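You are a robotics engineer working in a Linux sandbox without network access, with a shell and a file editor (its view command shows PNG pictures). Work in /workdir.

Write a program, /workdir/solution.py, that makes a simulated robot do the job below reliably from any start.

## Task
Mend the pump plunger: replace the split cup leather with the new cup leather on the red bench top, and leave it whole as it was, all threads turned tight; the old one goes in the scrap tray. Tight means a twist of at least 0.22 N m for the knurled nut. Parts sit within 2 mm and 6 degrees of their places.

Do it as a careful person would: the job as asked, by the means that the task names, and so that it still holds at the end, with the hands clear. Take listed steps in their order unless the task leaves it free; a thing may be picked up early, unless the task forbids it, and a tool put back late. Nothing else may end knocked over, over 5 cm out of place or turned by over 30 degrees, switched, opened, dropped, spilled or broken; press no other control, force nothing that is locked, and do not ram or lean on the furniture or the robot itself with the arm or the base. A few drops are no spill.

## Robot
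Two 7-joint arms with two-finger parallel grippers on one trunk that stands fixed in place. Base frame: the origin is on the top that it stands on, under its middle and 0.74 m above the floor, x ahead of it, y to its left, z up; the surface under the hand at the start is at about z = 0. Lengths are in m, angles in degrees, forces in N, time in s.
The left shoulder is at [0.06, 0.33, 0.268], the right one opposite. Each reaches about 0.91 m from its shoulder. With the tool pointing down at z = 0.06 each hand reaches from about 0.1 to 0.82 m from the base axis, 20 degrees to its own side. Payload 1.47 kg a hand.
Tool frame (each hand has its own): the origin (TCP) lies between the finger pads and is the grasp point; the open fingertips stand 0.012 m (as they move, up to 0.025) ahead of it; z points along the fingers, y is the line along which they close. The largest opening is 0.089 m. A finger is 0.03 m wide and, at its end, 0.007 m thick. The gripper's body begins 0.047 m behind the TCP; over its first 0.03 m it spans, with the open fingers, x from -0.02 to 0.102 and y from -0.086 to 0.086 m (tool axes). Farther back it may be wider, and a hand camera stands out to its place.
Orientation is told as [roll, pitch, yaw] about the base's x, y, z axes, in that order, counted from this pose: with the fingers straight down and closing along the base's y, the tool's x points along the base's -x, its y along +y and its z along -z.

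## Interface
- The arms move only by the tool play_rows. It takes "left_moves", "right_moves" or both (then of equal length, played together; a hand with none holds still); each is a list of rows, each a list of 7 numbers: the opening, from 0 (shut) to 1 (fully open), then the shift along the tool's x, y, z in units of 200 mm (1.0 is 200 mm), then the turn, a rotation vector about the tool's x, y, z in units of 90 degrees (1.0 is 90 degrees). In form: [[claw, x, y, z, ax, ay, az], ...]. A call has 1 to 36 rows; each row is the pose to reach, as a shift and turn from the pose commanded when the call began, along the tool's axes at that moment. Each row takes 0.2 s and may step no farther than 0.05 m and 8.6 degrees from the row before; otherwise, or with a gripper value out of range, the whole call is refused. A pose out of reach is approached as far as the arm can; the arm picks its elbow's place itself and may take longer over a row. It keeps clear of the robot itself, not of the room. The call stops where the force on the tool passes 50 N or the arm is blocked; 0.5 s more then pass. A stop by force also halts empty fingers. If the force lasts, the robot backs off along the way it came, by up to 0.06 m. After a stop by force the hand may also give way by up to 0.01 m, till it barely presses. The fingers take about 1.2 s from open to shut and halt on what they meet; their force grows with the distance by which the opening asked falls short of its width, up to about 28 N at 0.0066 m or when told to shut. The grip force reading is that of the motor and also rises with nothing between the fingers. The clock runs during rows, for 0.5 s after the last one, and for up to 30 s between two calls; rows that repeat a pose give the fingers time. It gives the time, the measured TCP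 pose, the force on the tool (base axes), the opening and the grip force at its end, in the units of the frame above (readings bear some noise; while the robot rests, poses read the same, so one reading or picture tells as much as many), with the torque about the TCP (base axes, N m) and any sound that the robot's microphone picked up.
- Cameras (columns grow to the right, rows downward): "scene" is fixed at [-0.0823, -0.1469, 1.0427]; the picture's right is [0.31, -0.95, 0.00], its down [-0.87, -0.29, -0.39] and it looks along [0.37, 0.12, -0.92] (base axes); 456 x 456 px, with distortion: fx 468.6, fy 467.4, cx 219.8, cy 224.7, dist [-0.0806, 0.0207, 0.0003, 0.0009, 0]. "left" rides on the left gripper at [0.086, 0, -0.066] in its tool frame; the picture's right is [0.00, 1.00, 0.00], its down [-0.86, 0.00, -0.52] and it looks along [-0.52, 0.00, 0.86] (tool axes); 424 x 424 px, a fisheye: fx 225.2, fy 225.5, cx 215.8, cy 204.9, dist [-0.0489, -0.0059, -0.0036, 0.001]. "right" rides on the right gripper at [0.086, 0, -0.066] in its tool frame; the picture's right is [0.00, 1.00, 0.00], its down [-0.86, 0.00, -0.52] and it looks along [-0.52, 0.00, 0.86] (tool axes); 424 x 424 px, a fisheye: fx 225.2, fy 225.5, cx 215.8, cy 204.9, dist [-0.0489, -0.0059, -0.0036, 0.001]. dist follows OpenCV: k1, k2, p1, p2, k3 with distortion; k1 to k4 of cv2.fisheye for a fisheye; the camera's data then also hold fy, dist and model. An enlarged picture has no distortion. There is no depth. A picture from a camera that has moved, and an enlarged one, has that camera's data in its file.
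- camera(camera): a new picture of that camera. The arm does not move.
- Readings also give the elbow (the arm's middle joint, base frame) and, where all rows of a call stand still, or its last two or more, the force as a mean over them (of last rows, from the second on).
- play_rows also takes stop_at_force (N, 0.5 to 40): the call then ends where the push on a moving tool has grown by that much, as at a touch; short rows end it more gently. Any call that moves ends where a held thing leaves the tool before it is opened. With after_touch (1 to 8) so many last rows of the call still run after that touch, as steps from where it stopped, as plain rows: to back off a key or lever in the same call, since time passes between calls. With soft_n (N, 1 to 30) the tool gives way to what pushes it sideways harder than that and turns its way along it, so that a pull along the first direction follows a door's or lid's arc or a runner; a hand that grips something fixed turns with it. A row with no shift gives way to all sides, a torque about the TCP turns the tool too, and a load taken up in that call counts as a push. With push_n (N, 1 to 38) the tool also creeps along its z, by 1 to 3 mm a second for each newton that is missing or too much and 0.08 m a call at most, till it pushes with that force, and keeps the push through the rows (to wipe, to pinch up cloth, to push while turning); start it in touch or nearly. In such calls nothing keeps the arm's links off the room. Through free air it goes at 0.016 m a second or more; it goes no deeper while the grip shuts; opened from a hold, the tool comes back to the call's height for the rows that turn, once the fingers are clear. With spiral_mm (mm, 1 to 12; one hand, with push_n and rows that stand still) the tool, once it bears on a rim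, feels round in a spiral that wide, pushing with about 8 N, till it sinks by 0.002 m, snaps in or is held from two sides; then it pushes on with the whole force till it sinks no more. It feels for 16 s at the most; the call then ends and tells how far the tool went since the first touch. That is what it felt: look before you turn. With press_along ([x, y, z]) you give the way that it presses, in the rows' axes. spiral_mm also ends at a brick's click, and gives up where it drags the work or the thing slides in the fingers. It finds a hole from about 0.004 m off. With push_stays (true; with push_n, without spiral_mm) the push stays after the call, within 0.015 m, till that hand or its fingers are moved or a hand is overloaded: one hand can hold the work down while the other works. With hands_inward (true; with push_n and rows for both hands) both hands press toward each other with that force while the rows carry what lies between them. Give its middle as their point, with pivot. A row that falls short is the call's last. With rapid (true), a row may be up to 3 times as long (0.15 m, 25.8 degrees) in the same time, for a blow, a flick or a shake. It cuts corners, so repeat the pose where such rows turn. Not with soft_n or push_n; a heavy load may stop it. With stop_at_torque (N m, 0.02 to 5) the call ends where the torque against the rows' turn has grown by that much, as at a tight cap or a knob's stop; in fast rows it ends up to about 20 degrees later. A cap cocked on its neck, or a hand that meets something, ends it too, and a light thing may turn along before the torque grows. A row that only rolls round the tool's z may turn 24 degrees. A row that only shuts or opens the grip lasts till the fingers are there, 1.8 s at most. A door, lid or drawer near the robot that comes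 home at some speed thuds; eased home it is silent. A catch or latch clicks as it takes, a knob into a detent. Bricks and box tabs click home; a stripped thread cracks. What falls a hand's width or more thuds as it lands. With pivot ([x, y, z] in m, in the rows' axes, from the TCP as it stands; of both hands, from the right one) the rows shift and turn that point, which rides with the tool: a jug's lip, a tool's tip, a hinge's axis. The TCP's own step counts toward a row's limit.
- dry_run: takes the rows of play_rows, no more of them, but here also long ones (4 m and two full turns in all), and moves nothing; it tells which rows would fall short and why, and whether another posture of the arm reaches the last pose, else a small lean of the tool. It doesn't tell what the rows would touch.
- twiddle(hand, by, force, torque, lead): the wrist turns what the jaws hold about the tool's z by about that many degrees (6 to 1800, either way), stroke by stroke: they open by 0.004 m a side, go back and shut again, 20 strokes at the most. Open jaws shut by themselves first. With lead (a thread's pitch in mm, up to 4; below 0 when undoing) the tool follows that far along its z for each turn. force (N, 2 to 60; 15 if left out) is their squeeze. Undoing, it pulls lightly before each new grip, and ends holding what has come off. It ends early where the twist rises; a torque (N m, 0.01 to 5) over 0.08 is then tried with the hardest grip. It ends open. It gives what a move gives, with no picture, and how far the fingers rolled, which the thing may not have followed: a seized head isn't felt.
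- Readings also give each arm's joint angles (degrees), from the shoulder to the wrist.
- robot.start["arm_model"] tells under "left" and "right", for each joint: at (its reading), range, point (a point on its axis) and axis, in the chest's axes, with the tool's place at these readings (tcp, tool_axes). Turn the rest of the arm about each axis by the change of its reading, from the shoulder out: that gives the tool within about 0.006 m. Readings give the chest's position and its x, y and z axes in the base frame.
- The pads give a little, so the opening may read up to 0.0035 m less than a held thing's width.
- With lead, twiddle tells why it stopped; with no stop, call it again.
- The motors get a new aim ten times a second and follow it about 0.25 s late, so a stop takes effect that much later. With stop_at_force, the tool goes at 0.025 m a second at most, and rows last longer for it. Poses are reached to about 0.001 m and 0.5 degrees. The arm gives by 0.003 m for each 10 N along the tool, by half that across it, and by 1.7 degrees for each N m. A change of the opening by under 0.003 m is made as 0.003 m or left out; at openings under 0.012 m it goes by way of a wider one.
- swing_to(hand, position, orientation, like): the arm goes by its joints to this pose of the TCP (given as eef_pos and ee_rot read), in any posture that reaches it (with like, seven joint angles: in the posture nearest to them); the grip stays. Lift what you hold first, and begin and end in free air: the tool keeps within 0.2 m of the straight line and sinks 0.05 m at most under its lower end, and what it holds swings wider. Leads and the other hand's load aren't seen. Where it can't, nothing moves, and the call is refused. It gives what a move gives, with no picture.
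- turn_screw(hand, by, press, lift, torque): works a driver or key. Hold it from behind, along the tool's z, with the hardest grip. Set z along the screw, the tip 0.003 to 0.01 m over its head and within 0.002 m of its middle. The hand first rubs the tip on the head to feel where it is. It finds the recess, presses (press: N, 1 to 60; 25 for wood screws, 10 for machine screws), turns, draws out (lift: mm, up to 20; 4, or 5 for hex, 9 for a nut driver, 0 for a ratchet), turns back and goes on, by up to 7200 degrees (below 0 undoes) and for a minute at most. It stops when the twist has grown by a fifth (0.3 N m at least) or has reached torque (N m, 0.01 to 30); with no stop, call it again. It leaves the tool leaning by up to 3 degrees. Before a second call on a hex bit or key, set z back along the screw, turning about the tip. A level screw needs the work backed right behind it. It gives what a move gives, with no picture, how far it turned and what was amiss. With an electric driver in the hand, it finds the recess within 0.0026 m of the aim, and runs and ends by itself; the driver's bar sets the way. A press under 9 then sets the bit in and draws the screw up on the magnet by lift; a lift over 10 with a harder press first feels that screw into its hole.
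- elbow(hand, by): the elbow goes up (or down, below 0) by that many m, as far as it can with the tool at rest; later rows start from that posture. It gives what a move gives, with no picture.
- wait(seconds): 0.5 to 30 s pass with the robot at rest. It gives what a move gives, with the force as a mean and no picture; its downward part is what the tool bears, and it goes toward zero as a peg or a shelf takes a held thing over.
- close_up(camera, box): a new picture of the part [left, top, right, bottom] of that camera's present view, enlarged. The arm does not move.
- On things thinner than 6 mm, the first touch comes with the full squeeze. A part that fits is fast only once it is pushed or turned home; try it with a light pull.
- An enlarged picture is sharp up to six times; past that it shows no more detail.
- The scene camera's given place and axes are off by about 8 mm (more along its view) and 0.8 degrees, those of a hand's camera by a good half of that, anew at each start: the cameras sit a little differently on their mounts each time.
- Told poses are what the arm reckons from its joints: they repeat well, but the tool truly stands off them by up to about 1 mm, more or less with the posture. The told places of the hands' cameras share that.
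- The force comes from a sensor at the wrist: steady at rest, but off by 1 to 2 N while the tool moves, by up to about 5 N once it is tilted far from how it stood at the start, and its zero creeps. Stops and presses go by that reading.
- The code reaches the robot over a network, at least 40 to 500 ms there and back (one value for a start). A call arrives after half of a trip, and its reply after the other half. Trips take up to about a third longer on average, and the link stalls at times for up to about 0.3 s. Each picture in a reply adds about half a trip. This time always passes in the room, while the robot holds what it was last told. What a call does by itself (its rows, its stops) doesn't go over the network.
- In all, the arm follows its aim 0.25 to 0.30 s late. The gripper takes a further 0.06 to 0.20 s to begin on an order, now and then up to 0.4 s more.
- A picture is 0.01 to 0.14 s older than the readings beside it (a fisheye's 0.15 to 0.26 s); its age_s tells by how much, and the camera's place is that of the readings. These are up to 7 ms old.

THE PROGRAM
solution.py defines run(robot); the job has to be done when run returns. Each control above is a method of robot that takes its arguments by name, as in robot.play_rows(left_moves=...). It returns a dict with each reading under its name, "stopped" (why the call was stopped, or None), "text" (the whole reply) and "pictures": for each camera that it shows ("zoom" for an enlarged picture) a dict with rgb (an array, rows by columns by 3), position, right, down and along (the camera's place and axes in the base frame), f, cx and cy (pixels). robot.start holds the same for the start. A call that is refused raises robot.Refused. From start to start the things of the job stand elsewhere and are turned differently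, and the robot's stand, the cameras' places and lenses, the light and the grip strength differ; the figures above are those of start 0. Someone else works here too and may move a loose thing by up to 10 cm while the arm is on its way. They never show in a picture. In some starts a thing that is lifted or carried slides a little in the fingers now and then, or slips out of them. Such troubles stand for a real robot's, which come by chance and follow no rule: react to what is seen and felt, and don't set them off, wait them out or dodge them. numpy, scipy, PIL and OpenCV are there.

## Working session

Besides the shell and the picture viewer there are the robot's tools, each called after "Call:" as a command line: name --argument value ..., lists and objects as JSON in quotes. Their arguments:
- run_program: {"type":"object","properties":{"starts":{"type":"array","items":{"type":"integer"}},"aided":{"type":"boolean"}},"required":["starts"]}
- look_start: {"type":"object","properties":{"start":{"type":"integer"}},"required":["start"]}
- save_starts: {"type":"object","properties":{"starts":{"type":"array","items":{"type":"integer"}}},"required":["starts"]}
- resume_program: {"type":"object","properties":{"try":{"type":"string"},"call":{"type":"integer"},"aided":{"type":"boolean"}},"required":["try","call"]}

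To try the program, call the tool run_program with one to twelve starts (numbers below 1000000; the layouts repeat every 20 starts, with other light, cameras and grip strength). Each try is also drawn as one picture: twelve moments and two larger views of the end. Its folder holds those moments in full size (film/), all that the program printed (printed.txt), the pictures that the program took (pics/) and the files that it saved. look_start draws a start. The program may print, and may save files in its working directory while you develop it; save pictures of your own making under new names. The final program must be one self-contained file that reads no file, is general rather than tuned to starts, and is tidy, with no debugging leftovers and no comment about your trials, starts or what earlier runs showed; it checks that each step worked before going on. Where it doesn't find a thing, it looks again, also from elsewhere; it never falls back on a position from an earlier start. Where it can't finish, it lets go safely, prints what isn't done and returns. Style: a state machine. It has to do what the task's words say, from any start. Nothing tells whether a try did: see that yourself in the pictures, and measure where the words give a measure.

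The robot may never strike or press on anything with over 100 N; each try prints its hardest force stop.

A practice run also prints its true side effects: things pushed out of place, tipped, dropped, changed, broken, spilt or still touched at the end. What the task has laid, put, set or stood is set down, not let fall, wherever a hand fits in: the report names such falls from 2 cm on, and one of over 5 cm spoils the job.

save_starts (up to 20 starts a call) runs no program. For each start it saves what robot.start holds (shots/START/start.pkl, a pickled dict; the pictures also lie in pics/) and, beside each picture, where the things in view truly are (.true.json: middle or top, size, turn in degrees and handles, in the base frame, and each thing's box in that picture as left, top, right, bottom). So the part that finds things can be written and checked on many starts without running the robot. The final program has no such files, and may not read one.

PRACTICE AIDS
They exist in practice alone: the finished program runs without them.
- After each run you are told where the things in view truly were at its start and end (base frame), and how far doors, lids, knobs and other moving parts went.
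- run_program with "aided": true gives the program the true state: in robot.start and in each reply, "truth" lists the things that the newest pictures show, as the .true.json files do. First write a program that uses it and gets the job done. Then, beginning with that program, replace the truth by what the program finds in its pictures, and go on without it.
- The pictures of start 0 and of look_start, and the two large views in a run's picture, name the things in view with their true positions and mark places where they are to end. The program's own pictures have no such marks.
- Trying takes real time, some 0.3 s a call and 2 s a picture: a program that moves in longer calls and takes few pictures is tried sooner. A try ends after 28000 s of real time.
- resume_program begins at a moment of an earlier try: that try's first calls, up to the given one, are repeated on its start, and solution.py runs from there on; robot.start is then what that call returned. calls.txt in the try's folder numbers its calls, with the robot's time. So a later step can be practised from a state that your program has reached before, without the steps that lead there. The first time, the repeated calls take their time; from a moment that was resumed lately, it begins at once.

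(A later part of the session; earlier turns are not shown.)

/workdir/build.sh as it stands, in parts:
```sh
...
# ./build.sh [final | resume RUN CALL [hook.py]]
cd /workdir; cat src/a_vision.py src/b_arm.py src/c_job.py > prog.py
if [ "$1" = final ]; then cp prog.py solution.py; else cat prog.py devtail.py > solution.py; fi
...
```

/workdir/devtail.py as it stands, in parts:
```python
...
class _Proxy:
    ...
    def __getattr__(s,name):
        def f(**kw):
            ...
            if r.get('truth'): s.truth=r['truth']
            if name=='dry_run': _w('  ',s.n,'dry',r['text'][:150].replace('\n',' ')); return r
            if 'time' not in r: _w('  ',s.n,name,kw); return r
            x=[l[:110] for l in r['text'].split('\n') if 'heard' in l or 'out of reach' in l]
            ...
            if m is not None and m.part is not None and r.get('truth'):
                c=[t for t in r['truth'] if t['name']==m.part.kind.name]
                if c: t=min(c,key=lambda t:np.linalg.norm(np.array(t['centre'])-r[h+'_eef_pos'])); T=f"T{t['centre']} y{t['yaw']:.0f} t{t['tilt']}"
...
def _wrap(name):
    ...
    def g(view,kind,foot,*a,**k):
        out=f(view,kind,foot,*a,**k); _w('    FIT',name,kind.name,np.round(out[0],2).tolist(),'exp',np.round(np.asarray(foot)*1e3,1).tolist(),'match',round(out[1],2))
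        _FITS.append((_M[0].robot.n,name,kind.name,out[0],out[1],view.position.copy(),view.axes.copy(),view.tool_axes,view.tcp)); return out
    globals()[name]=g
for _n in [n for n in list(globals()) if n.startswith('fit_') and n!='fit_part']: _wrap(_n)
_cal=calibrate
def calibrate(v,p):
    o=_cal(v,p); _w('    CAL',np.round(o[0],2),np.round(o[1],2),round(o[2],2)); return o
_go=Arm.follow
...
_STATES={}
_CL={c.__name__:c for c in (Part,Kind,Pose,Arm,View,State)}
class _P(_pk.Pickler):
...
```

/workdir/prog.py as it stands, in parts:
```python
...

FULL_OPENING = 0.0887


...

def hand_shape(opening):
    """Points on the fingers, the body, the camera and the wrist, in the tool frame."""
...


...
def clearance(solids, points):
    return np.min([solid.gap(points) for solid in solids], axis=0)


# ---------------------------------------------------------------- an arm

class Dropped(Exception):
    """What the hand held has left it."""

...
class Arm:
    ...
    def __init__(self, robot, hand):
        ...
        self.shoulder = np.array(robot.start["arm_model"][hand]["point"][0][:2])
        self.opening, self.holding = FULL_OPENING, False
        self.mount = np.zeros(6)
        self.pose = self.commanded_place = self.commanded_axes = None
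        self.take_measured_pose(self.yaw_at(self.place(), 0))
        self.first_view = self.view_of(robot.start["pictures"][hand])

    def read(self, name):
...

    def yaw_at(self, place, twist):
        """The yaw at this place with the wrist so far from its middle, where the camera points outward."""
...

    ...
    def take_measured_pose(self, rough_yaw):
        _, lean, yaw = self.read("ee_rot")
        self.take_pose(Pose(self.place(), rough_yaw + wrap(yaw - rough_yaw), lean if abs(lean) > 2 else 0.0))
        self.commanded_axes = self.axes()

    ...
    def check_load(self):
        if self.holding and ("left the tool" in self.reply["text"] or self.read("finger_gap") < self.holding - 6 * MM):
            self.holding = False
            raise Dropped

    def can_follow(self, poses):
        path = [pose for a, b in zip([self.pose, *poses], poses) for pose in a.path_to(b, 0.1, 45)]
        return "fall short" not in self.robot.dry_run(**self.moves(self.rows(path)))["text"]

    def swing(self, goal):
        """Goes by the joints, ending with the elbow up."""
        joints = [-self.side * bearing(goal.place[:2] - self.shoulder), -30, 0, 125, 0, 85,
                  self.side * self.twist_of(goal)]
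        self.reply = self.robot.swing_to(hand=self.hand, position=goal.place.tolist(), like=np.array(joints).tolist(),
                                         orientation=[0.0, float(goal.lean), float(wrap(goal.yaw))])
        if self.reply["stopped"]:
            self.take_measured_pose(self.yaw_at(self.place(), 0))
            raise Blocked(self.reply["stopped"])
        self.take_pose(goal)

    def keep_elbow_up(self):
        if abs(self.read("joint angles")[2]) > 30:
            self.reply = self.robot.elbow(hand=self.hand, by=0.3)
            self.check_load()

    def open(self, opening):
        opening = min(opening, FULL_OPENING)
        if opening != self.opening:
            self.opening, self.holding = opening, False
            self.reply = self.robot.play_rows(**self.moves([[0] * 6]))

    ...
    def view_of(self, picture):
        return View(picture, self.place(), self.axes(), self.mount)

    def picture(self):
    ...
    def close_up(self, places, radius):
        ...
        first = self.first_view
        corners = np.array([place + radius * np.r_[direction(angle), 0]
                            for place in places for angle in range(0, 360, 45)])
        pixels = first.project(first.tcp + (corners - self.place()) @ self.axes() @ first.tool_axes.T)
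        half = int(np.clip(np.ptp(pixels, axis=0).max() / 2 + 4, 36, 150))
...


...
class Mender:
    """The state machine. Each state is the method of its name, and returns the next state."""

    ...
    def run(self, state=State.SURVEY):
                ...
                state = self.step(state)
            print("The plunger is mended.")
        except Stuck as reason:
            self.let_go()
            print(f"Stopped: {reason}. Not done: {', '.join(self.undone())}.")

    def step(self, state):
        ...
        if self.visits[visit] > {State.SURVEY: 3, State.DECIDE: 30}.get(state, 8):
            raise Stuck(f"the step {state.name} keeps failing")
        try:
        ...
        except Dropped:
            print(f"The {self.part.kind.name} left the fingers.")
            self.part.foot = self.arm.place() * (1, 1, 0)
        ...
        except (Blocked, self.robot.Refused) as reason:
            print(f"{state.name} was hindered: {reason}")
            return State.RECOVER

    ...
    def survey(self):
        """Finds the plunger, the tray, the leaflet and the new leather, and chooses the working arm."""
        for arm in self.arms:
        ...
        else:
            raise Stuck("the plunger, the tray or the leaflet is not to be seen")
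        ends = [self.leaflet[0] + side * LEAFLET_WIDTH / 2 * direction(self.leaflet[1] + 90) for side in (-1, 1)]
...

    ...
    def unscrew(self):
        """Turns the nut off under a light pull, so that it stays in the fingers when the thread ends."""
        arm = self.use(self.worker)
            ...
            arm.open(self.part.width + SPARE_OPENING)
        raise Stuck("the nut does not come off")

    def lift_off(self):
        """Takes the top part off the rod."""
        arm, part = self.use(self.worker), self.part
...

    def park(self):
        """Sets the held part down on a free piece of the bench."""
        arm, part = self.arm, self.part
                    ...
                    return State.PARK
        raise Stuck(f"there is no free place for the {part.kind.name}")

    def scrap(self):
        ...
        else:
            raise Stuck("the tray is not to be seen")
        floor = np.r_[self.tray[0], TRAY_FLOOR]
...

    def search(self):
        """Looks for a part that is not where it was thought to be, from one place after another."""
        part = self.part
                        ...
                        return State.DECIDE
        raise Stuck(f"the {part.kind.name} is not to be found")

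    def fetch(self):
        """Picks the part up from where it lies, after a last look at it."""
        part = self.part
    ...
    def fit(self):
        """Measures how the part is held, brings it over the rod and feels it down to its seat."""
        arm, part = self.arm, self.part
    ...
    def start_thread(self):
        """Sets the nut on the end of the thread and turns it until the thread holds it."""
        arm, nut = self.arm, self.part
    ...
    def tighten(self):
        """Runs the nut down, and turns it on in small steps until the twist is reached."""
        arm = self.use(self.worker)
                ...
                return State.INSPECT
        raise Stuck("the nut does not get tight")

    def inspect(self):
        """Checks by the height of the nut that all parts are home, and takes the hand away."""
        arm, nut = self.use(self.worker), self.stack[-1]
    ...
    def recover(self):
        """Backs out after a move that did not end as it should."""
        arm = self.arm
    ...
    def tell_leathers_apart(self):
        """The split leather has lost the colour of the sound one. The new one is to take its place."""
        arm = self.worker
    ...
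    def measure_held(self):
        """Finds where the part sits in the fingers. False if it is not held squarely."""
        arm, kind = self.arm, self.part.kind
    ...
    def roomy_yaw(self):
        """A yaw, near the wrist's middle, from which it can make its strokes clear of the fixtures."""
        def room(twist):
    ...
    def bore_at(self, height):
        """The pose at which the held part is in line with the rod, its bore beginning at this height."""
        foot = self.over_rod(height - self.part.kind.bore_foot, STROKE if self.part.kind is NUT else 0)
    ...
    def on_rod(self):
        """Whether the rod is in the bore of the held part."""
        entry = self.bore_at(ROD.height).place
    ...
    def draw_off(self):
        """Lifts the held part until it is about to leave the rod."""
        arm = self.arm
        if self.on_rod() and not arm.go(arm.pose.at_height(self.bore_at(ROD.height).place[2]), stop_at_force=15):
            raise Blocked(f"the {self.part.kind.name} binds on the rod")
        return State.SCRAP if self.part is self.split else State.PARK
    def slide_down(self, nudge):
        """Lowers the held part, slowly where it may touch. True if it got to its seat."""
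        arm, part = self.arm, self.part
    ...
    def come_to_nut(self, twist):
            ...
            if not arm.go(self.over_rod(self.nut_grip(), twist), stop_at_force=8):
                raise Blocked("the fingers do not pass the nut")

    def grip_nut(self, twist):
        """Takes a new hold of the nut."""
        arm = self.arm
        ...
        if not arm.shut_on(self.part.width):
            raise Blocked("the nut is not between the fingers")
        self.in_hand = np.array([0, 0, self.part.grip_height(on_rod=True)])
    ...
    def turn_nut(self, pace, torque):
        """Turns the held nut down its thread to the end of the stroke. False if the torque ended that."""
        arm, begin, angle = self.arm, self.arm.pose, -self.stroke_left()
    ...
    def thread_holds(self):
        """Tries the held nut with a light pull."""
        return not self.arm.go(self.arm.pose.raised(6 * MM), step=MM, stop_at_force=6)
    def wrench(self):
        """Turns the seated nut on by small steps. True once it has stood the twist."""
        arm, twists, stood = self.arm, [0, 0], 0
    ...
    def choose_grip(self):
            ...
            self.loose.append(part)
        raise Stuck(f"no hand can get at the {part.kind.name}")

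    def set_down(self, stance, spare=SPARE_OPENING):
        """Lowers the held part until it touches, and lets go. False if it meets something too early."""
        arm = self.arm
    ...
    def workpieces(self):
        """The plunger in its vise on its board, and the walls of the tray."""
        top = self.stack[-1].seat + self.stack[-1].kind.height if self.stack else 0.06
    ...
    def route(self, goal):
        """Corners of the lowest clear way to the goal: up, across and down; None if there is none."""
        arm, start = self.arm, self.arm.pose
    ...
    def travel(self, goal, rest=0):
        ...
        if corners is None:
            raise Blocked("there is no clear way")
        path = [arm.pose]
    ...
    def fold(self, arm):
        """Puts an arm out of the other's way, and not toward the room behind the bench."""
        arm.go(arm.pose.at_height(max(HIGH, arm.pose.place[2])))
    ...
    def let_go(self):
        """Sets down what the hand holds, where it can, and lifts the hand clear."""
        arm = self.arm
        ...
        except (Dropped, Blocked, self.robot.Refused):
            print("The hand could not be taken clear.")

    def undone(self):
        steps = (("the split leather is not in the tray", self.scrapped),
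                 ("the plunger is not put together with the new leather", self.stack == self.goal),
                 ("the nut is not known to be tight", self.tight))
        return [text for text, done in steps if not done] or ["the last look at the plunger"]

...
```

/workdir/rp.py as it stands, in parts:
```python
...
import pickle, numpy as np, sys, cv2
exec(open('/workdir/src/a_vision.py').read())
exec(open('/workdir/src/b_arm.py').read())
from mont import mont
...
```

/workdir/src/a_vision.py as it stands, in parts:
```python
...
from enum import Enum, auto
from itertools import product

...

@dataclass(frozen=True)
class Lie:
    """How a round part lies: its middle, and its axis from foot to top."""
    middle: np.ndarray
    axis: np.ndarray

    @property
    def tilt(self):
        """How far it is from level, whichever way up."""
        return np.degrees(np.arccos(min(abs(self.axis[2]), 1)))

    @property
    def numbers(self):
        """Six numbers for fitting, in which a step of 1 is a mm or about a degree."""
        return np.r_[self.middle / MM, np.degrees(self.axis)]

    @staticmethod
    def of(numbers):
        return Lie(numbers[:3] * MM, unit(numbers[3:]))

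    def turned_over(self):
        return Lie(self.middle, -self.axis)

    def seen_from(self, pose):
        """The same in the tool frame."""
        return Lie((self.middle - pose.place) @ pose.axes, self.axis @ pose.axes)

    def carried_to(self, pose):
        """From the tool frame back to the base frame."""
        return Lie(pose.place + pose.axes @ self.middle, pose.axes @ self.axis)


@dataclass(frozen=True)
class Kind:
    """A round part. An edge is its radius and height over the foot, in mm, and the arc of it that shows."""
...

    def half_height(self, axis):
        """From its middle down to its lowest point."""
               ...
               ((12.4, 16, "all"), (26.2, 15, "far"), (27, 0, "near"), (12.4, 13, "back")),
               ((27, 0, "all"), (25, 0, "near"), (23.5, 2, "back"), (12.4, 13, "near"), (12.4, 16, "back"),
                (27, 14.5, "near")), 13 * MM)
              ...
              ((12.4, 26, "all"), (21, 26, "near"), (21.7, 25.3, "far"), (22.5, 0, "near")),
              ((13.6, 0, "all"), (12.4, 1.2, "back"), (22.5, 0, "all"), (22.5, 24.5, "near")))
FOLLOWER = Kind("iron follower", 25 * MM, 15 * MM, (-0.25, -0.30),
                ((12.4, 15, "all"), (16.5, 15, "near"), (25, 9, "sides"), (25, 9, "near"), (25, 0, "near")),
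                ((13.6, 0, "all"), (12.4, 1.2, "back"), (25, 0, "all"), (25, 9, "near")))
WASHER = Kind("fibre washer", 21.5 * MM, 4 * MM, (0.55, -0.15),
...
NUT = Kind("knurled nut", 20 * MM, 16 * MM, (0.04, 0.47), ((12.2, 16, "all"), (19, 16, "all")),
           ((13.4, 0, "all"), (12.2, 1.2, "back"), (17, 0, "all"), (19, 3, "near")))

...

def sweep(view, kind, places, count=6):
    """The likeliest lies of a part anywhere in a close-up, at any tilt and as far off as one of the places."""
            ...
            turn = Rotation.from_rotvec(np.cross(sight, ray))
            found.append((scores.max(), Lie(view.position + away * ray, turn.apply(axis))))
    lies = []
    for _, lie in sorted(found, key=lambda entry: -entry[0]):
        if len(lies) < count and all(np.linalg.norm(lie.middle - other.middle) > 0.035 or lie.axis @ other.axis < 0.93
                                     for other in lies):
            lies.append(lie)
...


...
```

```bash
cd /workdir && python - <<'E'
s=open('src/a_vision.py').read()
s=s.replace('''((27, 0, "all"), (25, 0, "near"), (23.5, 2, "back"), (12.4, 13, "near"), (12.4, 16, "back"),''','''((27.3, 0, "all"), (25, 0, "near"), (23.4, 2, "back"), (13, 13, "near"), (13, 16, "back"),''')
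s=s.replace('((13.6, 0, "all"), (12.4, 1.2, "back"), (22.5','((13.7, 0, "all"), (12.4, 1.2, "back"), (22.5').replace('((13.6, 0, "all"), (12.4, 1.2, "back"), (25','((13.7, 0, "all"), (12.4, 1.2, "back"), (25')
s=s.replace('(12.2, 1.2, "back"), (17, 0, "all"), (19, 3, "near")','(12.4, 1.2, "back"), (17, 0, "all"), (19.3, 3, "near")')
s=s.replace("from itertools import product","from functools import cached_property\nfrom itertools import product")
s=s.replace('''    def half_height(self, axis):''','''    def settled(self, lie):
        """The same lie, but flat on the bench if it is about so; top up where that makes no difference."""
        if lie.axis[2] < 0 and not self.under_edges:
            lie = lie.turned_over()
        if lie.tilt < 6 and abs(lie.middle[2] - self.height / 2) < 4 * MM:
            return Lie(self.standing(lie.middle).middle, np.sign(lie.axis[2]) * UP)
        return lie

    def half_height(self, axis):''')
open('src/a_vision.py','w').write(s)

s=open('src/b_arm.py').read()
a=s.index('@dataclass(frozen=True)\nclass Pose'); b=s.index('def hand_shape')
s=s[:a]+'''@dataclass(frozen=True)
class Pose:
    """A pose of the TCP. The yaw is not wrapped; a lean about the closing line raises the camera."""
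    place: np.ndarray
    yaw: float
    lean: float = 0.0
    roll: float = 0.0

    @property
    def angles(self):
        return np.array([self.yaw, self.lean, self.roll], float)

    @cached_property
    def axes(self):
        return tool_axes(self.angles[::-1])

    def at_height(self, height):
        return replace(self, place=np.r_[self.place[:2], height])

    def raised(self, rise, turn=0.0):
        return replace(self, place=self.place + rise * UP, yaw=self.yaw + turn)

    def shifted(self, shift):
        """Moved along its own axes."""
        return replace(self, place=self.place + self.axes @ shift)

    def path_to(self, goal, step, turn):
        shift, change = goal.place - self.place, goal.angles - self.angles
        count = int(np.ceil(max(np.linalg.norm(shift) / step, np.linalg.norm(change) / turn, 1e-6)))
        return [Pose(self.place + share * shift, *(self.angles + share * change))
                for share in np.arange(1, count + 1) / count]


'''+s[b:]
s=s.replace("FULL_OPENING = 0.0887\n","FULL_OPENING, FINGER_WIDTH = 0.0887, 0.03\n")
s=s.replace('''        self.opening, self.holding = FULL_OPENING, False
        self.mount = np.zeros(6)
''','''        self.opening = FULL_OPENING
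        self.holding = None         # the gap between the fingers, while they hold something
        self.in_hand = None         # how that lies, in the tool frame
        self.mount, self.bench_hue = np.zeros(6), None
''')
s=s.replace('''        self.first_view = self.view_of(robot.start["pictures"][hand])
''','''        self.first_view = View(robot.start["pictures"][hand], self.place(), self.axes(), self.mount, np.zeros(2))
''')
s=s.replace('''    def yaw_at(self, place, twist):''','''    def reaches(self, pose):
        """Whether the pose is neither too far from the shoulder nor too close to it."""
        return self.reach_to(pose.shifted((0, 0, -0.25)).place) > 0.172 and self.reach_to(pose.place) < 0.74

    def awkwardness(self, place):
        """A cost for working at this place, at the end of the reach or close to either shoulder."""
        reach, from_other = self.reach_to(place), distance(place, self.shoulder * (1, -1))
        return (2 * max(0.28 - reach, reach - 0.52, 0) + (0 if 0.175 < reach < 0.68 else 0.5)
                + 6 * max(0.27 - from_other, 0))

    def yaw_at(self, place, twist):''')
s=s.replace('''        _, lean, yaw = self.read("ee_rot")
        self.take_pose(Pose(self.place(), rough_yaw + wrap(yaw - rough_yaw), lean if abs(lean) > 2 else 0.0))
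''','''        yaw, *leans = self.read("ee_rot")[::-1]
        self.take_pose(Pose(self.place(), rough_yaw + wrap(yaw - rough_yaw), *(lean * (abs(lean) > 4) for lean in leans)))
''')
s=s.replace('''            self.holding = False
            raise Dropped''','''            self.holding = None
            raise Dropped''')
s=s.replace('''        path = [pose for a, b in zip([self.pose, *poses], poses) for pose in a.path_to(b, 0.1, 45)]
        return "fall short"''','''        for step, turn in ((0.05, 15), (0.1, 45)):
            path = [pose for a, b in zip([self.pose, *poses], poses) for pose in a.path_to(b, step, turn)]
            if len(path) <= 36:
                break
        return "fall short"''')
a=s.index('    def swing'); b=s.index('    def keep_elbow_up')
s=s[:a]+'''    def swing(self, goal):
        """Goes by the joints, ending with the elbow up. A rolled tool is to point across at the other arm."""
        joints = [-self.side * bearing(goal.place[:2] - self.shoulder), -30, 0, 125, 0, 85,
                  self.side * self.twist_of(goal)]
        if goal.roll:
            joints = [10, -40, 5, 165, 105, 77, -45 - goal.lean]
        self.reply = self.robot.swing_to(hand=self.hand, position=goal.place.tolist(), like=np.array(joints).tolist(),
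                                         orientation=wrap(goal.angles[::-1]).tolist())
        if self.reply["stopped"]:
            self.take_measured_pose(self.yaw_at(self.place(), 0))
        else:
            self.take_pose(goal)
        self.check_load()
        if self.reply["stopped"]:
            raise Blocked(self.reply["stopped"])

'''+s[b:]
s=s.replace("self.opening, self.holding = opening, False","self.opening, self.holding = opening, None")
s=s.replace('''        return View(picture, self.place(), self.axes(), self.mount)
''','''        view = View(picture, self.place(), self.axes(), self.mount, self.bench_hue)
        self.bench_hue = view.bench_hue
        return view
''')
s=s.replace('''        corners = np.array([place + radius * np.r_[direction(angle), 0]
                            for place in places for angle in range(0, 360, 45)])
''','''        corners = np.array([place + radius * np.r_[direction(angle), rise]
                            for place in places for angle in range(0, 360, 45) for rise in (-0.25, 0.25)])
''')
open('src/b_arm.py','w').write(s)
E
cat > src/c_job.py <<'E'


# ---------------------------------------------------------------- the bench

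# The plunger from the bottom up: each part and the height of its foot.
STACK = ((LEATHER, 0.056), (SPACER, 0.072), (LEATHER, 0.086), (FOLLOWER, 0.102), (WASHER, 0.117), (NUT, 0.121))
HOVER = 0.045       # the hand comes so high over its goal, and goes on by touch
SLIDE = 0.01        # a part may slide so far in the fingers


@dataclass(eq=False)
class Part:
    kind: Kind
    seat: float         # the height of its foot on the rod
    lie: Lie = None     # how it lies off the rod, or where it was last seen

    @property
    def width(self):
        return 2 * self.kind.radius

    @property
    def flat_on_bench(self):
        return self.lie.tilt == 0 and self.lie.middle[2] == self.kind.height / 2

    @property
    def rod_grip(self):
        """The height of the TCP over its foot when it is gripped on the rod."""
        return fingertip(self.width) + (-1.5 if self.kind is WASHER else 2.5) * MM


class Bench:
    """What is known to stand on the bench, and where that leaves room for the hands."""

    def __init__(self, rod, tray, leaflet, shoulders):
        self.rod, self.tray, self.leaflet, self.shoulders = rod, tray, leaflet, shoulders
        self.back = tray[1] - 90    # the bearing away from the front edge
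        self.stack = [Part(kind, seat) for kind, seat in STACK]
        self.loose = []             # parts that lie at known places
        ends = [leaflet[0] + side * LEAFLET_WIDTH / 2 * direction(leaflet[1] + 90) for side in (-1, 1)]
        self.sure_area = Delaunay([rod, tray[0], *ends, *shoulders])

    def fixtures(self, arm):
        """What a hand keeps away from: the robot's stand, the leaflet and the room behind that."""
        foot, yaw = self.leaflet
        middle = foot + direction(yaw) * LEAFLET_DEPTH / 2
        behind = self.rod + direction(self.back) * ((middle - self.rod) @ direction(self.back) + 0.62)
        return [Solid(np.zeros(2), 0.1, 0.075), Solid(np.zeros(2), 1, 0.05),
                *(Solid(place, 0.35, 0.11 if arm.reach_to(place) else 0.065) for place in self.shoulders),
                Solid(middle, LEAFLET_HEIGHT, 0.003, (LEAFLET_DEPTH, LEAFLET_WIDTH), yaw, LEAFLET_LEAN),
                Solid(behind, 2, 0, (1, 4), self.back)]

    def workpieces(self):
        """The plunger in its vise on its board, and the walls of the tray."""
        top = self.stack[-1].seat + self.stack[-1].kind.height if self.stack else 0.06
        middle, yaw = self.tray
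        length, width = TRAY_SIZE
        walls = [Solid(middle + direction(yaw + turn) * across / 2, TRAY_HEIGHT, 0.002, (0, along), yaw + turn)
                 for turn, across, along in zip((0, 90, 180, 270), (length, width) * 2, (width, length) * 2)]
        return [Solid(self.rod, ROD_TOP, ROD_RADIUS), Solid(self.rod, top, LEATHER.radius),
                Solid(self.rod, 0.05, 0, (0.08, 0.07), self.back), Solid(self.rod, 0.014, 0, (0.1, 0.15), self.back),
                *walls]

    def lying(self, but=None):
        return [Solid(part.lie.middle, part.lie.middle[2] + part.kind.half_height(part.lie.axis), part.kind.radius)
                for part in self.loose if part is not but]

    def solids(self, arm, but=None):
        return [*self.fixtures(arm), *self.workpieces(), *self.lying(but)]

    def in_tray(self, lie):
        middle, yaw = self.tray
        return Solid(middle, TRAY_HEIGHT + 5 * MM, 0, np.subtract(TRAY_SIZE, 0.03), yaw).gap(lie.middle) < 0

    def could_be(self, kind, lie):
        """Whether a lost part could lie so: on something, and not where a known part is."""
        lowest = lie.middle[2] - kind.half_height(lie.axis)
        known = [part.lie.middle for part in self.loose]
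        known += [part.kind.standing(self.rod, part.seat).middle for part in self.stack if part.kind.hue == kind.hue]
        return (-8 * MM < lowest < (ROD_TOP + 5 * MM if distance(lie.middle, self.rod) < 0.06 else 0.035)
                and all(np.linalg.norm(lie.middle - middle) > 0.012 for middle in known))

    def in_sight(self, arm, view, points):
        """For each point: whether it is over free bench, and not hidden behind the plunger."""
        free = clearance([*self.fixtures(arm)[:2], *self.fixtures(arm)[-2:], *self.lying()], points * (1, 1, 0)) > 5 * MM
        for height in (0.07, 0.1, 0.13):
            share = (height - points[..., 2:]) / (view.position[2] - points[..., 2:])
            sight = points + share * (view.position - points)
            free &= np.linalg.norm(sight[..., :2] - self.rod, axis=-1) > 0.03
        return free

    def free_spots(self, arms):
        """Places for a part on the bench, those near the rod and easy for these arms first."""
        spots = Plan(self.rod, (0.36, 0.36), 0.02).points(0).reshape(-1, 3)
        others = [replace(solid, radius=0.045) for solid in self.lying()]
        solids = [replace(solid, height=1) for solid in (*self.fixtures(arms[0]), *self.workpieces(), *others)]
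        spots = spots[(self.sure_area.find_simplex(spots[:, :2]) >= 0) & (clearance(solids, spots) > 0.045)]
        return sorted(spots, key=lambda spot: distance(spot, self.rod) + sum(arm.awkwardness(spot) for arm in set(arms)))

    def ranked(self, arm, options, opening, margin, but=None):
        """Of pairs of a pose and a cost, the poses in which the hand has room, best first."""
        options = [(pose, cost + (arm.twist_of(pose) / 90) ** 2) for pose, cost in options if arm.reaches(pose)]
        if not options:
            return []
        poses, costs = zip(*options)
        room = room_at(poses, hand_shape(opening), self.solids(arm, but))
        costs = costs + 0.03 / np.clip(room, 2 * MM, 0.03) + np.maximum(2 - room / MM, 0)
        return [poses[k] for k in np.argsort(costs) if room[k] > margin]

    def grips(self, arm, part, opening, misses):
        """Poses for gripping a loose part across its width, best first; those like the misses come late."""
        lie, kind = part.lie, part.kind
        floor = max(lie.middle[2] - kind.half_height(lie.axis) - 2 * MM, 0)
        depth = lie.middle[2] - floor - (0.3 if kind is WASHER else 2.5) * MM
        options = []
        for twist, lean in product(range(-160, 161, 10), (0, 15, -15, 28, -28, 40)):
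            centred = Pose(lie.middle, arm.yaw_at(lie.middle, twist), lean)
            _, across, along = lie.axis @ centred.axes
            cos, sin = direction(lean)
            for offset in np.array([0, 5, -5, 10, -10]) * MM:
                beyond = min((depth - offset * sin - FINGER_WIDTH / 2 * abs(sin)) / cos, 10.5 * MM)
                if abs(across) < 0.1 and beyond + abs(along) * kind.height / 2 > min(0.6 * kind.height, 9 * MM):
                    cost = (5 * (lean != 0) + abs(lean) / 10 + abs(offset) / (2 * MM)
                            + sum(10 * (abs(wrap(centred.yaw - miss.yaw)) < 25) for miss in misses))
                    options.append((centred.shifted((-offset, 0, beyond - fingertip(part.width))), cost))
        return self.ranked(arm, options, opening, -5 * MM, but=part)

    def lays(self, arm, part, spot, opening, margin):
        """Poses for setting the held part down at the spot as level as may be, best first."""
        held = arm.in_hand
        slant = (np.degrees(np.arctan2(held.axis[0], -held.axis[2])) + 60) % 180 - 60
        level = float(np.clip(slant, -28, 55)) if abs(slant) > 4 else 0.0
        options = []
        for twist, lean in product(range(-120, 121, 10), (level, level - 15, level + 15)):
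            pose = Pose(spot, arm.yaw_at(spot, twist), lean).shifted(-held.middle)
            pose = pose.raised(part.kind.half_height(pose.axes @ held.axis))
            tips = pose.shifted((-np.sign(lean) * FINGER_WIDTH / 2, 0, fingertip(part.width))).place[2]
            if -28 <= lean <= 55 and abs(slant - lean) < 45:
                options.append((pose.raised(max(spot[2] - tips, 0)), 10 * (lean != level)))
        return self.ranked(arm, options, opening, margin)

    def route(self, arm, part, goal):
        """Corners of the lowest clear way to the goal: up, across and down; None if there is none."""
        start, solids = arm.pose, self.solids(arm)
        shape = hand_shape(part.width if arm.holding else arm.opening)
        if arm.holding:
            foot = arm.in_hand.middle + (0, 0, part.kind.half_height(arm.in_hand.axis) + SLIDE)
            rim = [foot + part.kind.radius * np.r_[direction(angle), 0] for angle in range(0, 360, 30)]
            shape = np.vstack([shape, rim, foot])
        if room_at([goal], shape, solids)[0] < 2 * MM:
            return None
        lowest = max(start.place[2], goal.place[2])
        for height in sorted({max(lowest, level) for level in (0, 0.1, 0.13, 0.17, 0.18, 0.19, 0.21, 0.26, 0.33)}):
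            for via in ([], [Pose(np.r_[self.rod, height], arm.yaw_at(self.rod, 0))]):
                corners = [start.at_height(height), *via, goal.at_height(height)]
                across = [pose for a, b in zip(corners, corners[1:]) for pose in a.path_to(b, 0.015, 10)]
                ends = min(room_at([corners[0], corners[-1]], shape, solids).min() - MM, 0.012)
                if room_at(across, shape, solids).min() > max(ends, 3 * MM) and all(map(arm.reaches, across)):
                    return [*corners, goal]
        return None


# ---------------------------------------------------------------- the job

PITCH, THREAD_LENGTH = 2 * MM, 8 * MM
STROKE = 100                # the wrist turns the nut from so far on one side of its middle to the other
TIGHT = 0.36                # N m, well over the 0.22 asked for
LOWEST_OVER_ROD = 0.0855    # any lower, and the palm meets the rod
WIDE, NARROW = 16 * MM, 11 * MM     # the fingers open by so much more than a part's width
OVER_PLUNGER, HIGH = 0.2, 0.38      # heights that are clear of the plunger, and of everything on the bench
GOOD_MATCH, SURE_MATCH = 0.5, 0.72


class State(Enum):
    SURVEY = auto()
    CALIBRATE = auto()
    DECIDE = auto()
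    UNSCREW = auto()
    LIFT_OFF = auto()
    PARK = auto()
    SCRAP = auto()
    SEARCH = auto()
    FETCH = auto()
    TURN_OVER = auto()
    FIT = auto()
    START_THREAD = auto()
    TIGHTEN = auto()
    INSPECT = auto()
    RECOVER = auto()
    DONE = auto()


class Mender:
    """The state machine. Each state is the method of its name, and returns the next state."""

    def __init__(self, robot):
        self.robot = robot
        self.arms = [Arm(robot, "left"), Arm(robot, "right")]
        self.worker = None      # the arm that works at the rod
        self.scrapper = None    # the arm that is to put the split leather in the tray
        self.arm = None         # the arm that is out over the bench; the other one is folded away
        self.bench = None
        self.rod_yaw = None     # the middle of the wrist's strokes at the rod
        self.goal = []          # the stack as it is to be
        self.new, self.split = Part(LEATHER, 0), None
        self.part = None        # the part that is being handled
        self.misses = []        # grips that have failed on it
        self.nut_rise = 0.0
        self.scrapped = self.tight = False
        self.visits = {}

    def run(self, state=State.SURVEY):
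        try:
            while state is not State.DONE:
                state = self.step(state)
            print("The plunger is mended.")
        except Stuck as reason:
            self.let_go()
            print(f"Stopped: {reason}. Not done: {', '.join(self.undone())}.")

    def step(self, state):
        visit = (state, self.part)
        self.visits[visit] = self.visits.get(visit, 0) + 1
        if self.visits[visit] > {State.SURVEY: 3, State.DECIDE: 40}.get(state, 12):
            raise Stuck(f"the step {state.name} keeps failing")
        try:
            return getattr(self, state.name.lower())()
        except Dropped:
            print(f"The {self.part.kind.name} left the fingers.")
            self.part.lie = self.part.kind.standing(self.arm.place())
            return State.RECOVER if self.part in self.bench.stack else State.SEARCH
        except (Blocked, self.robot.Refused) as reason:
            print(f"{state.name} was hindered: {reason}")
            return State.RECOVER

    # ------------------------------------------------------------ states

    def survey(self):
        """Finds the plunger, the tray, the leaflet and the new leather, and chooses the working arm."""
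        for arm in self.arms:
            arm.go(arm.pose.at_height(max(HIGH, arm.pose.place[2])))
        for x, y in ((0.25, 0.17), (0.32, 0.14), (0.24, 0.28)):
            for arm in sorted(self.arms, key=lambda arm: arm.side * arm.pose.place[1]):
                arm.swing(lookout(arm, x, y))
            views = [arm.picture() for arm in self.arms]
            rod, tray = find_plunger(views), find_tray(views)
            leaflet = tray and find_leaflet(views, tray[1] - 90)
            if rod is not None and leaflet:
                break
        else:
            raise Stuck("the plunger, the tray or the leaflet is not to be seen")
        self.bench = Bench(rod, tray, leaflet, [arm.shoulder for arm in self.arms])
        any(self.spot_level(arm, view, self.new, GOOD_MATCH) for arm, view in zip(self.arms, views))
        places = [rod, rod, tray[0], *(part.lie.middle for part in self.bench.loose)]
        self.worker = self.scrapper = min(self.arms, key=lambda arm: sum(map(arm.awkwardness, places)))
        self.arm = self.other(self.worker)
        self.fold(self.worker)
        return State.CALIBRATE

    def calibrate(self):
        """Learns where the rod is and how each camera sits, and which leather is the split one."""
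        self.calibrate_camera()
        self.use(self.worker)
        if not self.calibrate_camera():
            return State.SURVEY
        self.tell_leathers_apart()
        return State.DECIDE

    def decide(self):
        stack = self.bench.stack
        if stack != self.goal[:len(stack)]:
            self.part = stack[-1]
            return State.UNSCREW if self.part.kind is NUT else State.LIFT_OFF
        if not self.scrapped:
            self.part = self.split
        elif stack != self.goal:
            self.part = self.goal[len(stack)]
        else:
            self.part = stack[-1]
            return State.INSPECT if self.tight else State.TIGHTEN
        return State.FETCH if self.part in self.bench.loose else State.SEARCH

    def unscrew(self):
        """Turns the nut off under a light pull, so that it stays in the fingers when the thread ends."""
        arm = self.use(self.worker)
        self.tight = False
        self.come_to_nut(-STROKE)
        for _ in range(14):
            self.grip_nut(-STROKE)
            rise = PITCH * 2 * STROKE / 360
            arm.go(arm.pose.raised(rise + 0.5 * MM))
            arm.roll(2 * STROKE)
            self.nut_rise = min(self.nut_rise + rise, THREAD_LENGTH)
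            if self.nut_rise == THREAD_LENGTH and not self.thread_holds():
                self.bench.stack.pop()
                return self.draw_off()
            arm.open(self.part.width + WIDE)
        raise Stuck("the nut does not come off")

    def lift_off(self):
        """Takes the top part off the rod."""
        arm, part = self.use(self.worker), self.part
        grip = self.over_rod(max(part.seat + part.rod_grip, LOWEST_OVER_ROD))
        arm.open(part.width + WIDE)
        self.travel(grip.at_height(0.17))
        if not (arm.go(grip, stop_at_force=8) and arm.shut_on(part.width)):
            return State.RECOVER
        self.bench.stack.pop()
        arm.in_hand = part.kind.standing(self.bench.rod, part.seat).seen_from(grip)
        return self.draw_off()

    def park(self):
        """Sets the held part down on a free piece of the bench."""
        arm, part, bench = self.arm, self.part, self.bench
        for spot in bench.free_spots([arm, self.scrapper if part is self.split else self.worker]):
            stance = self.first_in_reach(bench.lays(arm, part, spot, part.width + WIDE, 12 * MM)[:2])
            if stance is None:
                continue
            if self.set_down(stance, WIDE):
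                bench.loose.append(part)
                return State.DECIDE
            bench.loose.append(Part(SPACER, 0, SPACER.standing(spot)))
            return State.PARK
        raise Stuck(f"there is no free place for the {part.kind.name}")

    def scrap(self):
        """Sets the split leather down in the tray, and looks whether it lies there."""
        arm, part, bench = self.arm, self.part, self.bench
        floor = np.r_[bench.tray[0], TRAY_FLOOR]
        stance = self.first_in_reach(bench.lays(arm, part, floor, part.width + NARROW, 2 * MM)[:16])
        if stance is None:
            self.scrapper = self.other(arm)
            return State.PARK
        self.set_down(stance, NARROW)
        for twist in (arm.twist_of(stance), 0, 90, -90):
            tray = self.look_from(floor, twist, 0) and find_tray([arm.picture()], floor[:2], (0.22, 0.22))
            if tray:
                bench.tray = tray
                break
        else:
            raise Stuck("the tray is not to be seen")
        if arm.holding:
            return State.SCRAP
        lie, match = fit_level(arm.close_up([part.lie.middle], part.kind.radius + 15 * MM), part.kind, part.lie, 14)
        self.scrapped = match > GOOD_MATCH and bench.in_tray(lie)
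        return State.DECIDE

    def search(self):
        """Looks for a part that is not where it was thought to be, from one place after another."""
        part, bench = self.part, self.bench
        if part in bench.loose:
            bench.loose.remove(part)
        self.back_out()
        self.arm.open(FULL_OPENING)
        last_seen = bench.rod if part.lie is None else part.lie.middle[:2]
        if distance(last_seen, bench.rod) < 0.04 and self.is_seated():
            bench.stack.append(part)
            self.nut_rise = THREAD_LENGTH
            return State.UNSCREW if part.kind is NUT else State.LIFT_OFF
        looks = [(last_seen, twist) for twist in np.roll((0, 100, -100), self.visits[State.SEARCH, part] - 1)]
        looks += [(last_seen + 0.17 * direction(angle), 0) for angle in range(30, 360, 60)]
        for arm in (self.arm, self.other(self.arm)):
            self.use(arm).open(FULL_OPENING)
            for site, twist in looks:
                if self.look_from(site, twist, 0.08):
                    view = arm.picture()
                    if self.spot_level(arm, view, part, SURE_MATCH) or self.spot_fallen(view, site):
                        return State.DECIDE if part.flat_on_bench else State.FETCH
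        raise Stuck(f"the {part.kind.name} is not to be found")

    def fetch(self):
        """Picks the part up from where it lies, after a last look at it."""
        part, stance = self.part, self.choose_grip()
        if stance is None:
            if part is not self.split or not self.bench.in_tray(part.lie):
                raise Stuck(f"no hand can get at the {part.kind.name}")
            self.scrapped = True
            return State.DECIDE
        arm, thought = self.arm, part.lie
        self.travel(stance.raised(HOVER), rest=2)
        if not self.look_again():
            self.misses.append(stance)
            return State.SEARCH
        shift = part.lie.middle - thought.middle
        if abs(part.lie.axis @ thought.axis) < 0.985 or np.linalg.norm(shift) > 8 * MM:
            return State.FETCH
        stance = replace(stance, place=stance.place + shift)
        self.misses.append(stance)
        arm.go(stance.raised(HOVER - 0.01))
        arm.go(stance, stop_at_force=6)
        if arm.pose.place[2] > stance.place[2] + 5 * MM or not arm.shut_on(part.width):
            return State.SEARCH
        self.bench.loose.remove(part)
        arm.in_hand = part.lie.seen_from(arm.pose)
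        if not arm.go(arm.pose.raised(0.02), rest=1, stop_at_force=15):
            return State.SEARCH
        self.misses = []
        if part is self.split:
            return State.SCRAP if arm is self.scrapper else State.PARK
        if arm.in_hand.axis[2] > 0.95:
            return State.TURN_OVER
        return State.FIT if arm is self.worker and part.flat_on_bench and not stance.lean else State.PARK

    def turn_over(self):
        """Passes a part that is upside down to the other hand, which takes it from the far side."""
        part, giver, taker = self.part, self.arm, self.other(self.arm)
        meeting = np.array([0.28, -0.1 * direction(self.bench.back)[1], 0.3])
        give = Pose(meeting, 180, 45, giver.side * 90).shifted(-giver.in_hand.middle)
        take = Pose(meeting, 180, -45, taker.side * 90).shifted((0, 0, 8 * MM - fingertip(part.width)))
        self.travel(ready(giver))
        try:
            giver.swing(give)
            taker.open(part.width + WIDE)
            taker.swing(take.shifted((0, 0, -0.07)))
            if taker.go(take, stop_at_force=8) and taker.shut_on(part.width):
                taker.in_hand = giver.in_hand.carried_to(give).seen_from(take)
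                self.arm = taker
        finally:
            idle = self.other(self.arm)
            idle.open(part.width + WIDE)
            if idle.pose.roll:
                idle.go(idle.pose.shifted((0, 0, -0.07)))
                self.fold(idle)
            self.arm.swing(ready(self.arm))
        return State.PARK

    def fit(self):
        """Measures how the part is held, brings it over the rod and feels it down to its seat."""
        arm, part = self.arm, self.part
        nudge = np.zeros(3)
        for angle in (0, 180, 90, 270, 45, 225, 135, 315):
            square = self.measure_held()
            if not self.on_rod():
                if not square:
                    break
                self.travel(self.bore_at(ROD_TOP + part.kind.bore_foot + SLIDE + 7 * MM))
            if part.kind is NUT:
                return State.START_THREAD
            if self.slide_down(nudge):
                arm.open(part.width + WIDE)
                arm.go(arm.pose.at_height(0.17))
                part.lie = part.kind.standing(self.bench.rod, part.seat)
                if not self.is_seated():
                    return State.SEARCH
                self.bench.stack.append(part)
                return State.DECIDE
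            arm.go(arm.pose.raised(3 * MM), rest=2)
            nudge = np.r_[MM * direction(angle), 0]
        return self.draw_off()

    def start_thread(self):
        """Sets the nut on the end of the thread and turns it until the thread holds it."""
        arm, nut = self.arm, self.part
        start = self.bore_at(nut.seat + THREAD_LENGTH)
        arm.follow(arm.pose.path_to(start.raised(4 * MM), 3 * MM, 8)
                   + start.raised(4 * MM).path_to(start.raised(-2.5 * MM), 0.6 * MM, 8), stop_at_force=3)
        if -2.4 * MM < arm.pose.place[2] - start.place[2] < 1.2 * MM:
            arm.go(arm.pose.raised(-0.5 * MM))
            self.nut_rise = THREAD_LENGTH
            if self.turn_nut(8, 0.2) and self.thread_holds():
                arm.open(nut.width + WIDE)
                self.bench.stack.append(nut)
                return State.TIGHTEN
        self.draw_off()
        arm.go(arm.pose.raised(SLIDE + 5 * MM), rest=2)
        return State.FIT if self.visits[State.START_THREAD, nut] % 3 else State.PARK

    def tighten(self):
        """Runs the nut down, and turns it on in small steps until the twist is reached."""
        arm = self.use(self.worker)
        self.come_to_nut(STROKE)
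        for _ in range(16):
            self.grip_nut(STROKE)
            while self.stroke_left() > 5 and not self.tight:
                self.tight = not self.turn_nut(23 if self.nut_rise > PITCH else 5, 0.15) and self.wrench()
            arm.open(self.part.width + WIDE)
            if self.tight:
                return State.INSPECT
        raise Stuck("the nut does not get tight")

    def inspect(self):
        """Checks by the height of the nut that all parts are home, and takes the hand away."""
        arm = self.use(self.worker)
        rise, match = self.measure_on_rod(0, 8)
        if match < GOOD_MATCH or rise > 1.5 * MM:
            self.tight = False
            self.nut_rise = float(np.clip(rise, 0, THREAD_LENGTH))
            return State.TIGHTEN
        self.travel(arm.pose.at_height(0.3))
        return State.DONE

    def recover(self):
        """Backs out after a move that did not end as it should."""
        if not self.goal:
            return State.SURVEY
        if self.arm.holding and self.part not in self.bench.stack:
            return self.draw_off()
        self.back_out()
        return State.SEARCH if self.part in self.bench.loose else State.DECIDE

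    # ------------------------------------------------------------ looking

    def calibrate_camera(self):
        """Looks at the nut from all round. False if that does not give the camera's mount."""
        arm, bench = self.arm, self.bench
        self.rod_yaw = self.roomy_yaw()
        arm.open(FULL_OPENING)
        views, lies = [], []
        for twist, ahead, aside, height in ((0, 0, 0, 0.215), (-90, 0, 0, 0.17), (0, 0, 0, 0.17), (90, 0, 0, 0.17),
                                            (0, 0, 0.04, 0.19), (0, 0, -0.04, 0.19), (0, -0.05, 0, 0.19)):
            vantage = self.over_rod(height, twist).shifted((ahead, aside, 0))
            if not self.can_get_to(vantage, 0):
                continue
            self.travel(vantage, rest=2)
            expected = NUT.standing(bench.rod, NUT_TOP - NUT.height)
            view = arm.close_up([np.r_[bench.rod, NUT_TOP]], NUT.radius + 12 * MM)
            lie, match = fit_level(view, NUT, expected, 15, depth=10)
            if match > GOOD_MATCH:
                views.append(view)
                lies.append(lie)
                bench.rod = np.mean([lie.middle[:2] for lie in lies], axis=0)
        if len(views) < 5:
            return False
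        mount, rod, error = calibrate(views, lies)
        if error < 2:
            arm.mount, bench.rod = mount, rod
        return error < 2

    def tell_leathers_apart(self):
        """The split leather has lost the colour of the sound one. The new one is to take its place."""
        rod, stack = self.bench.rod, self.bench.stack
        self.travel(self.over_rod(0.17).shifted((0.025, 0, 0)), rest=1)
        view = self.arm.picture()
        facing = bearing(view.position[:2] - rod)

        def redness(leather):
            wall = np.array([[np.r_[rod + LEATHER.radius * direction(facing + angle), leather.seat + height]
                              for angle in range(-40, 41, 10)] for height in (5 * MM, 8 * MM)])
            return np.median(view.hues(wall).sum(-1))

        self.split = min((part for part in stack if part.kind is LEATHER), key=redness)
        self.split.kind, self.new.seat = SPLIT, self.split.seat
        self.goal = [self.new if part is self.split else part for part in stack]

    def look_from(self, site, twist, back):
        """Takes the camera to where it looks down on the site from so far back. False if it cannot."""
        arm = self.arm
        yaw = arm.yaw_at(site, twist)
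        for height, offset in product((OVER_PLUNGER, 0.3), dict.fromkeys((back, 0, -0.08))):
            outward = site[:2] - offset * direction(yaw) - arm.shoulder
            place = arm.shoulder + unit(outward) * np.clip(np.linalg.norm(outward), 0.19, 0.64)
            vantage = Pose(np.r_[place, height], yaw)
            if self.can_get_to(vantage, 0):
                self.travel(vantage, rest=2)
                return True
        return False

    def candidates(self, arm, view, kind):
        return loose_candidates(view, kind, lambda points: self.bench.in_sight(arm, view, points))

    def spot_level(self, arm, view, part, least_match):
        """Looks closely at what may be the part lying flat on the bench, and notes how it lies if it is."""
        kind = part.kind
        for place in self.candidates(arm, view, kind):
            upright = kind.standing(place)
            close = arm.close_up([upright.middle], kind.radius + 15 * MM)
            lie, match = best_of(fit_level(close, kind, lie, 12) for lie in (upright, upright.turned_over()))
            if match > least_match and self.bench.could_be(kind, lie):
                part.lie = kind.settled(lie)
                self.bench.loose.append(part)
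                return True
        return False

    def spot_fallen(self, view, site):
        """Looks for the part lying in any way, and checks what it finds from another side."""
        arm, kind, bench = self.arm, self.part.kind, self.bench
        looks = [(place, (0.008, 0.03), kind.radius + 0.02) for place in self.candidates(arm, view, kind)]
        looks.append((site, (0.008, 0.03), 0.085))
        if distance(site, bench.rod) < 0.12:
            looks.append((bench.rod, np.arange(0.055, 0.15, 0.015), 0.045))
        guesses = []
        for place, heights, radius in looks:
            places = [np.r_[place, height] for height in heights]
            close = arm.close_up(places, radius)
            guesses += [fit_loose(close, kind, lie, 1) for lie in sweep(close, kind, places)]
        guesses = [(lie, match) for lie, match in guesses if match > GOOD_MATCH and bench.could_be(kind, lie)]
        guesses = unlike(guesses, 4)
        if not guesses:
            return False
        twist = arm.twist_of(arm.pose)
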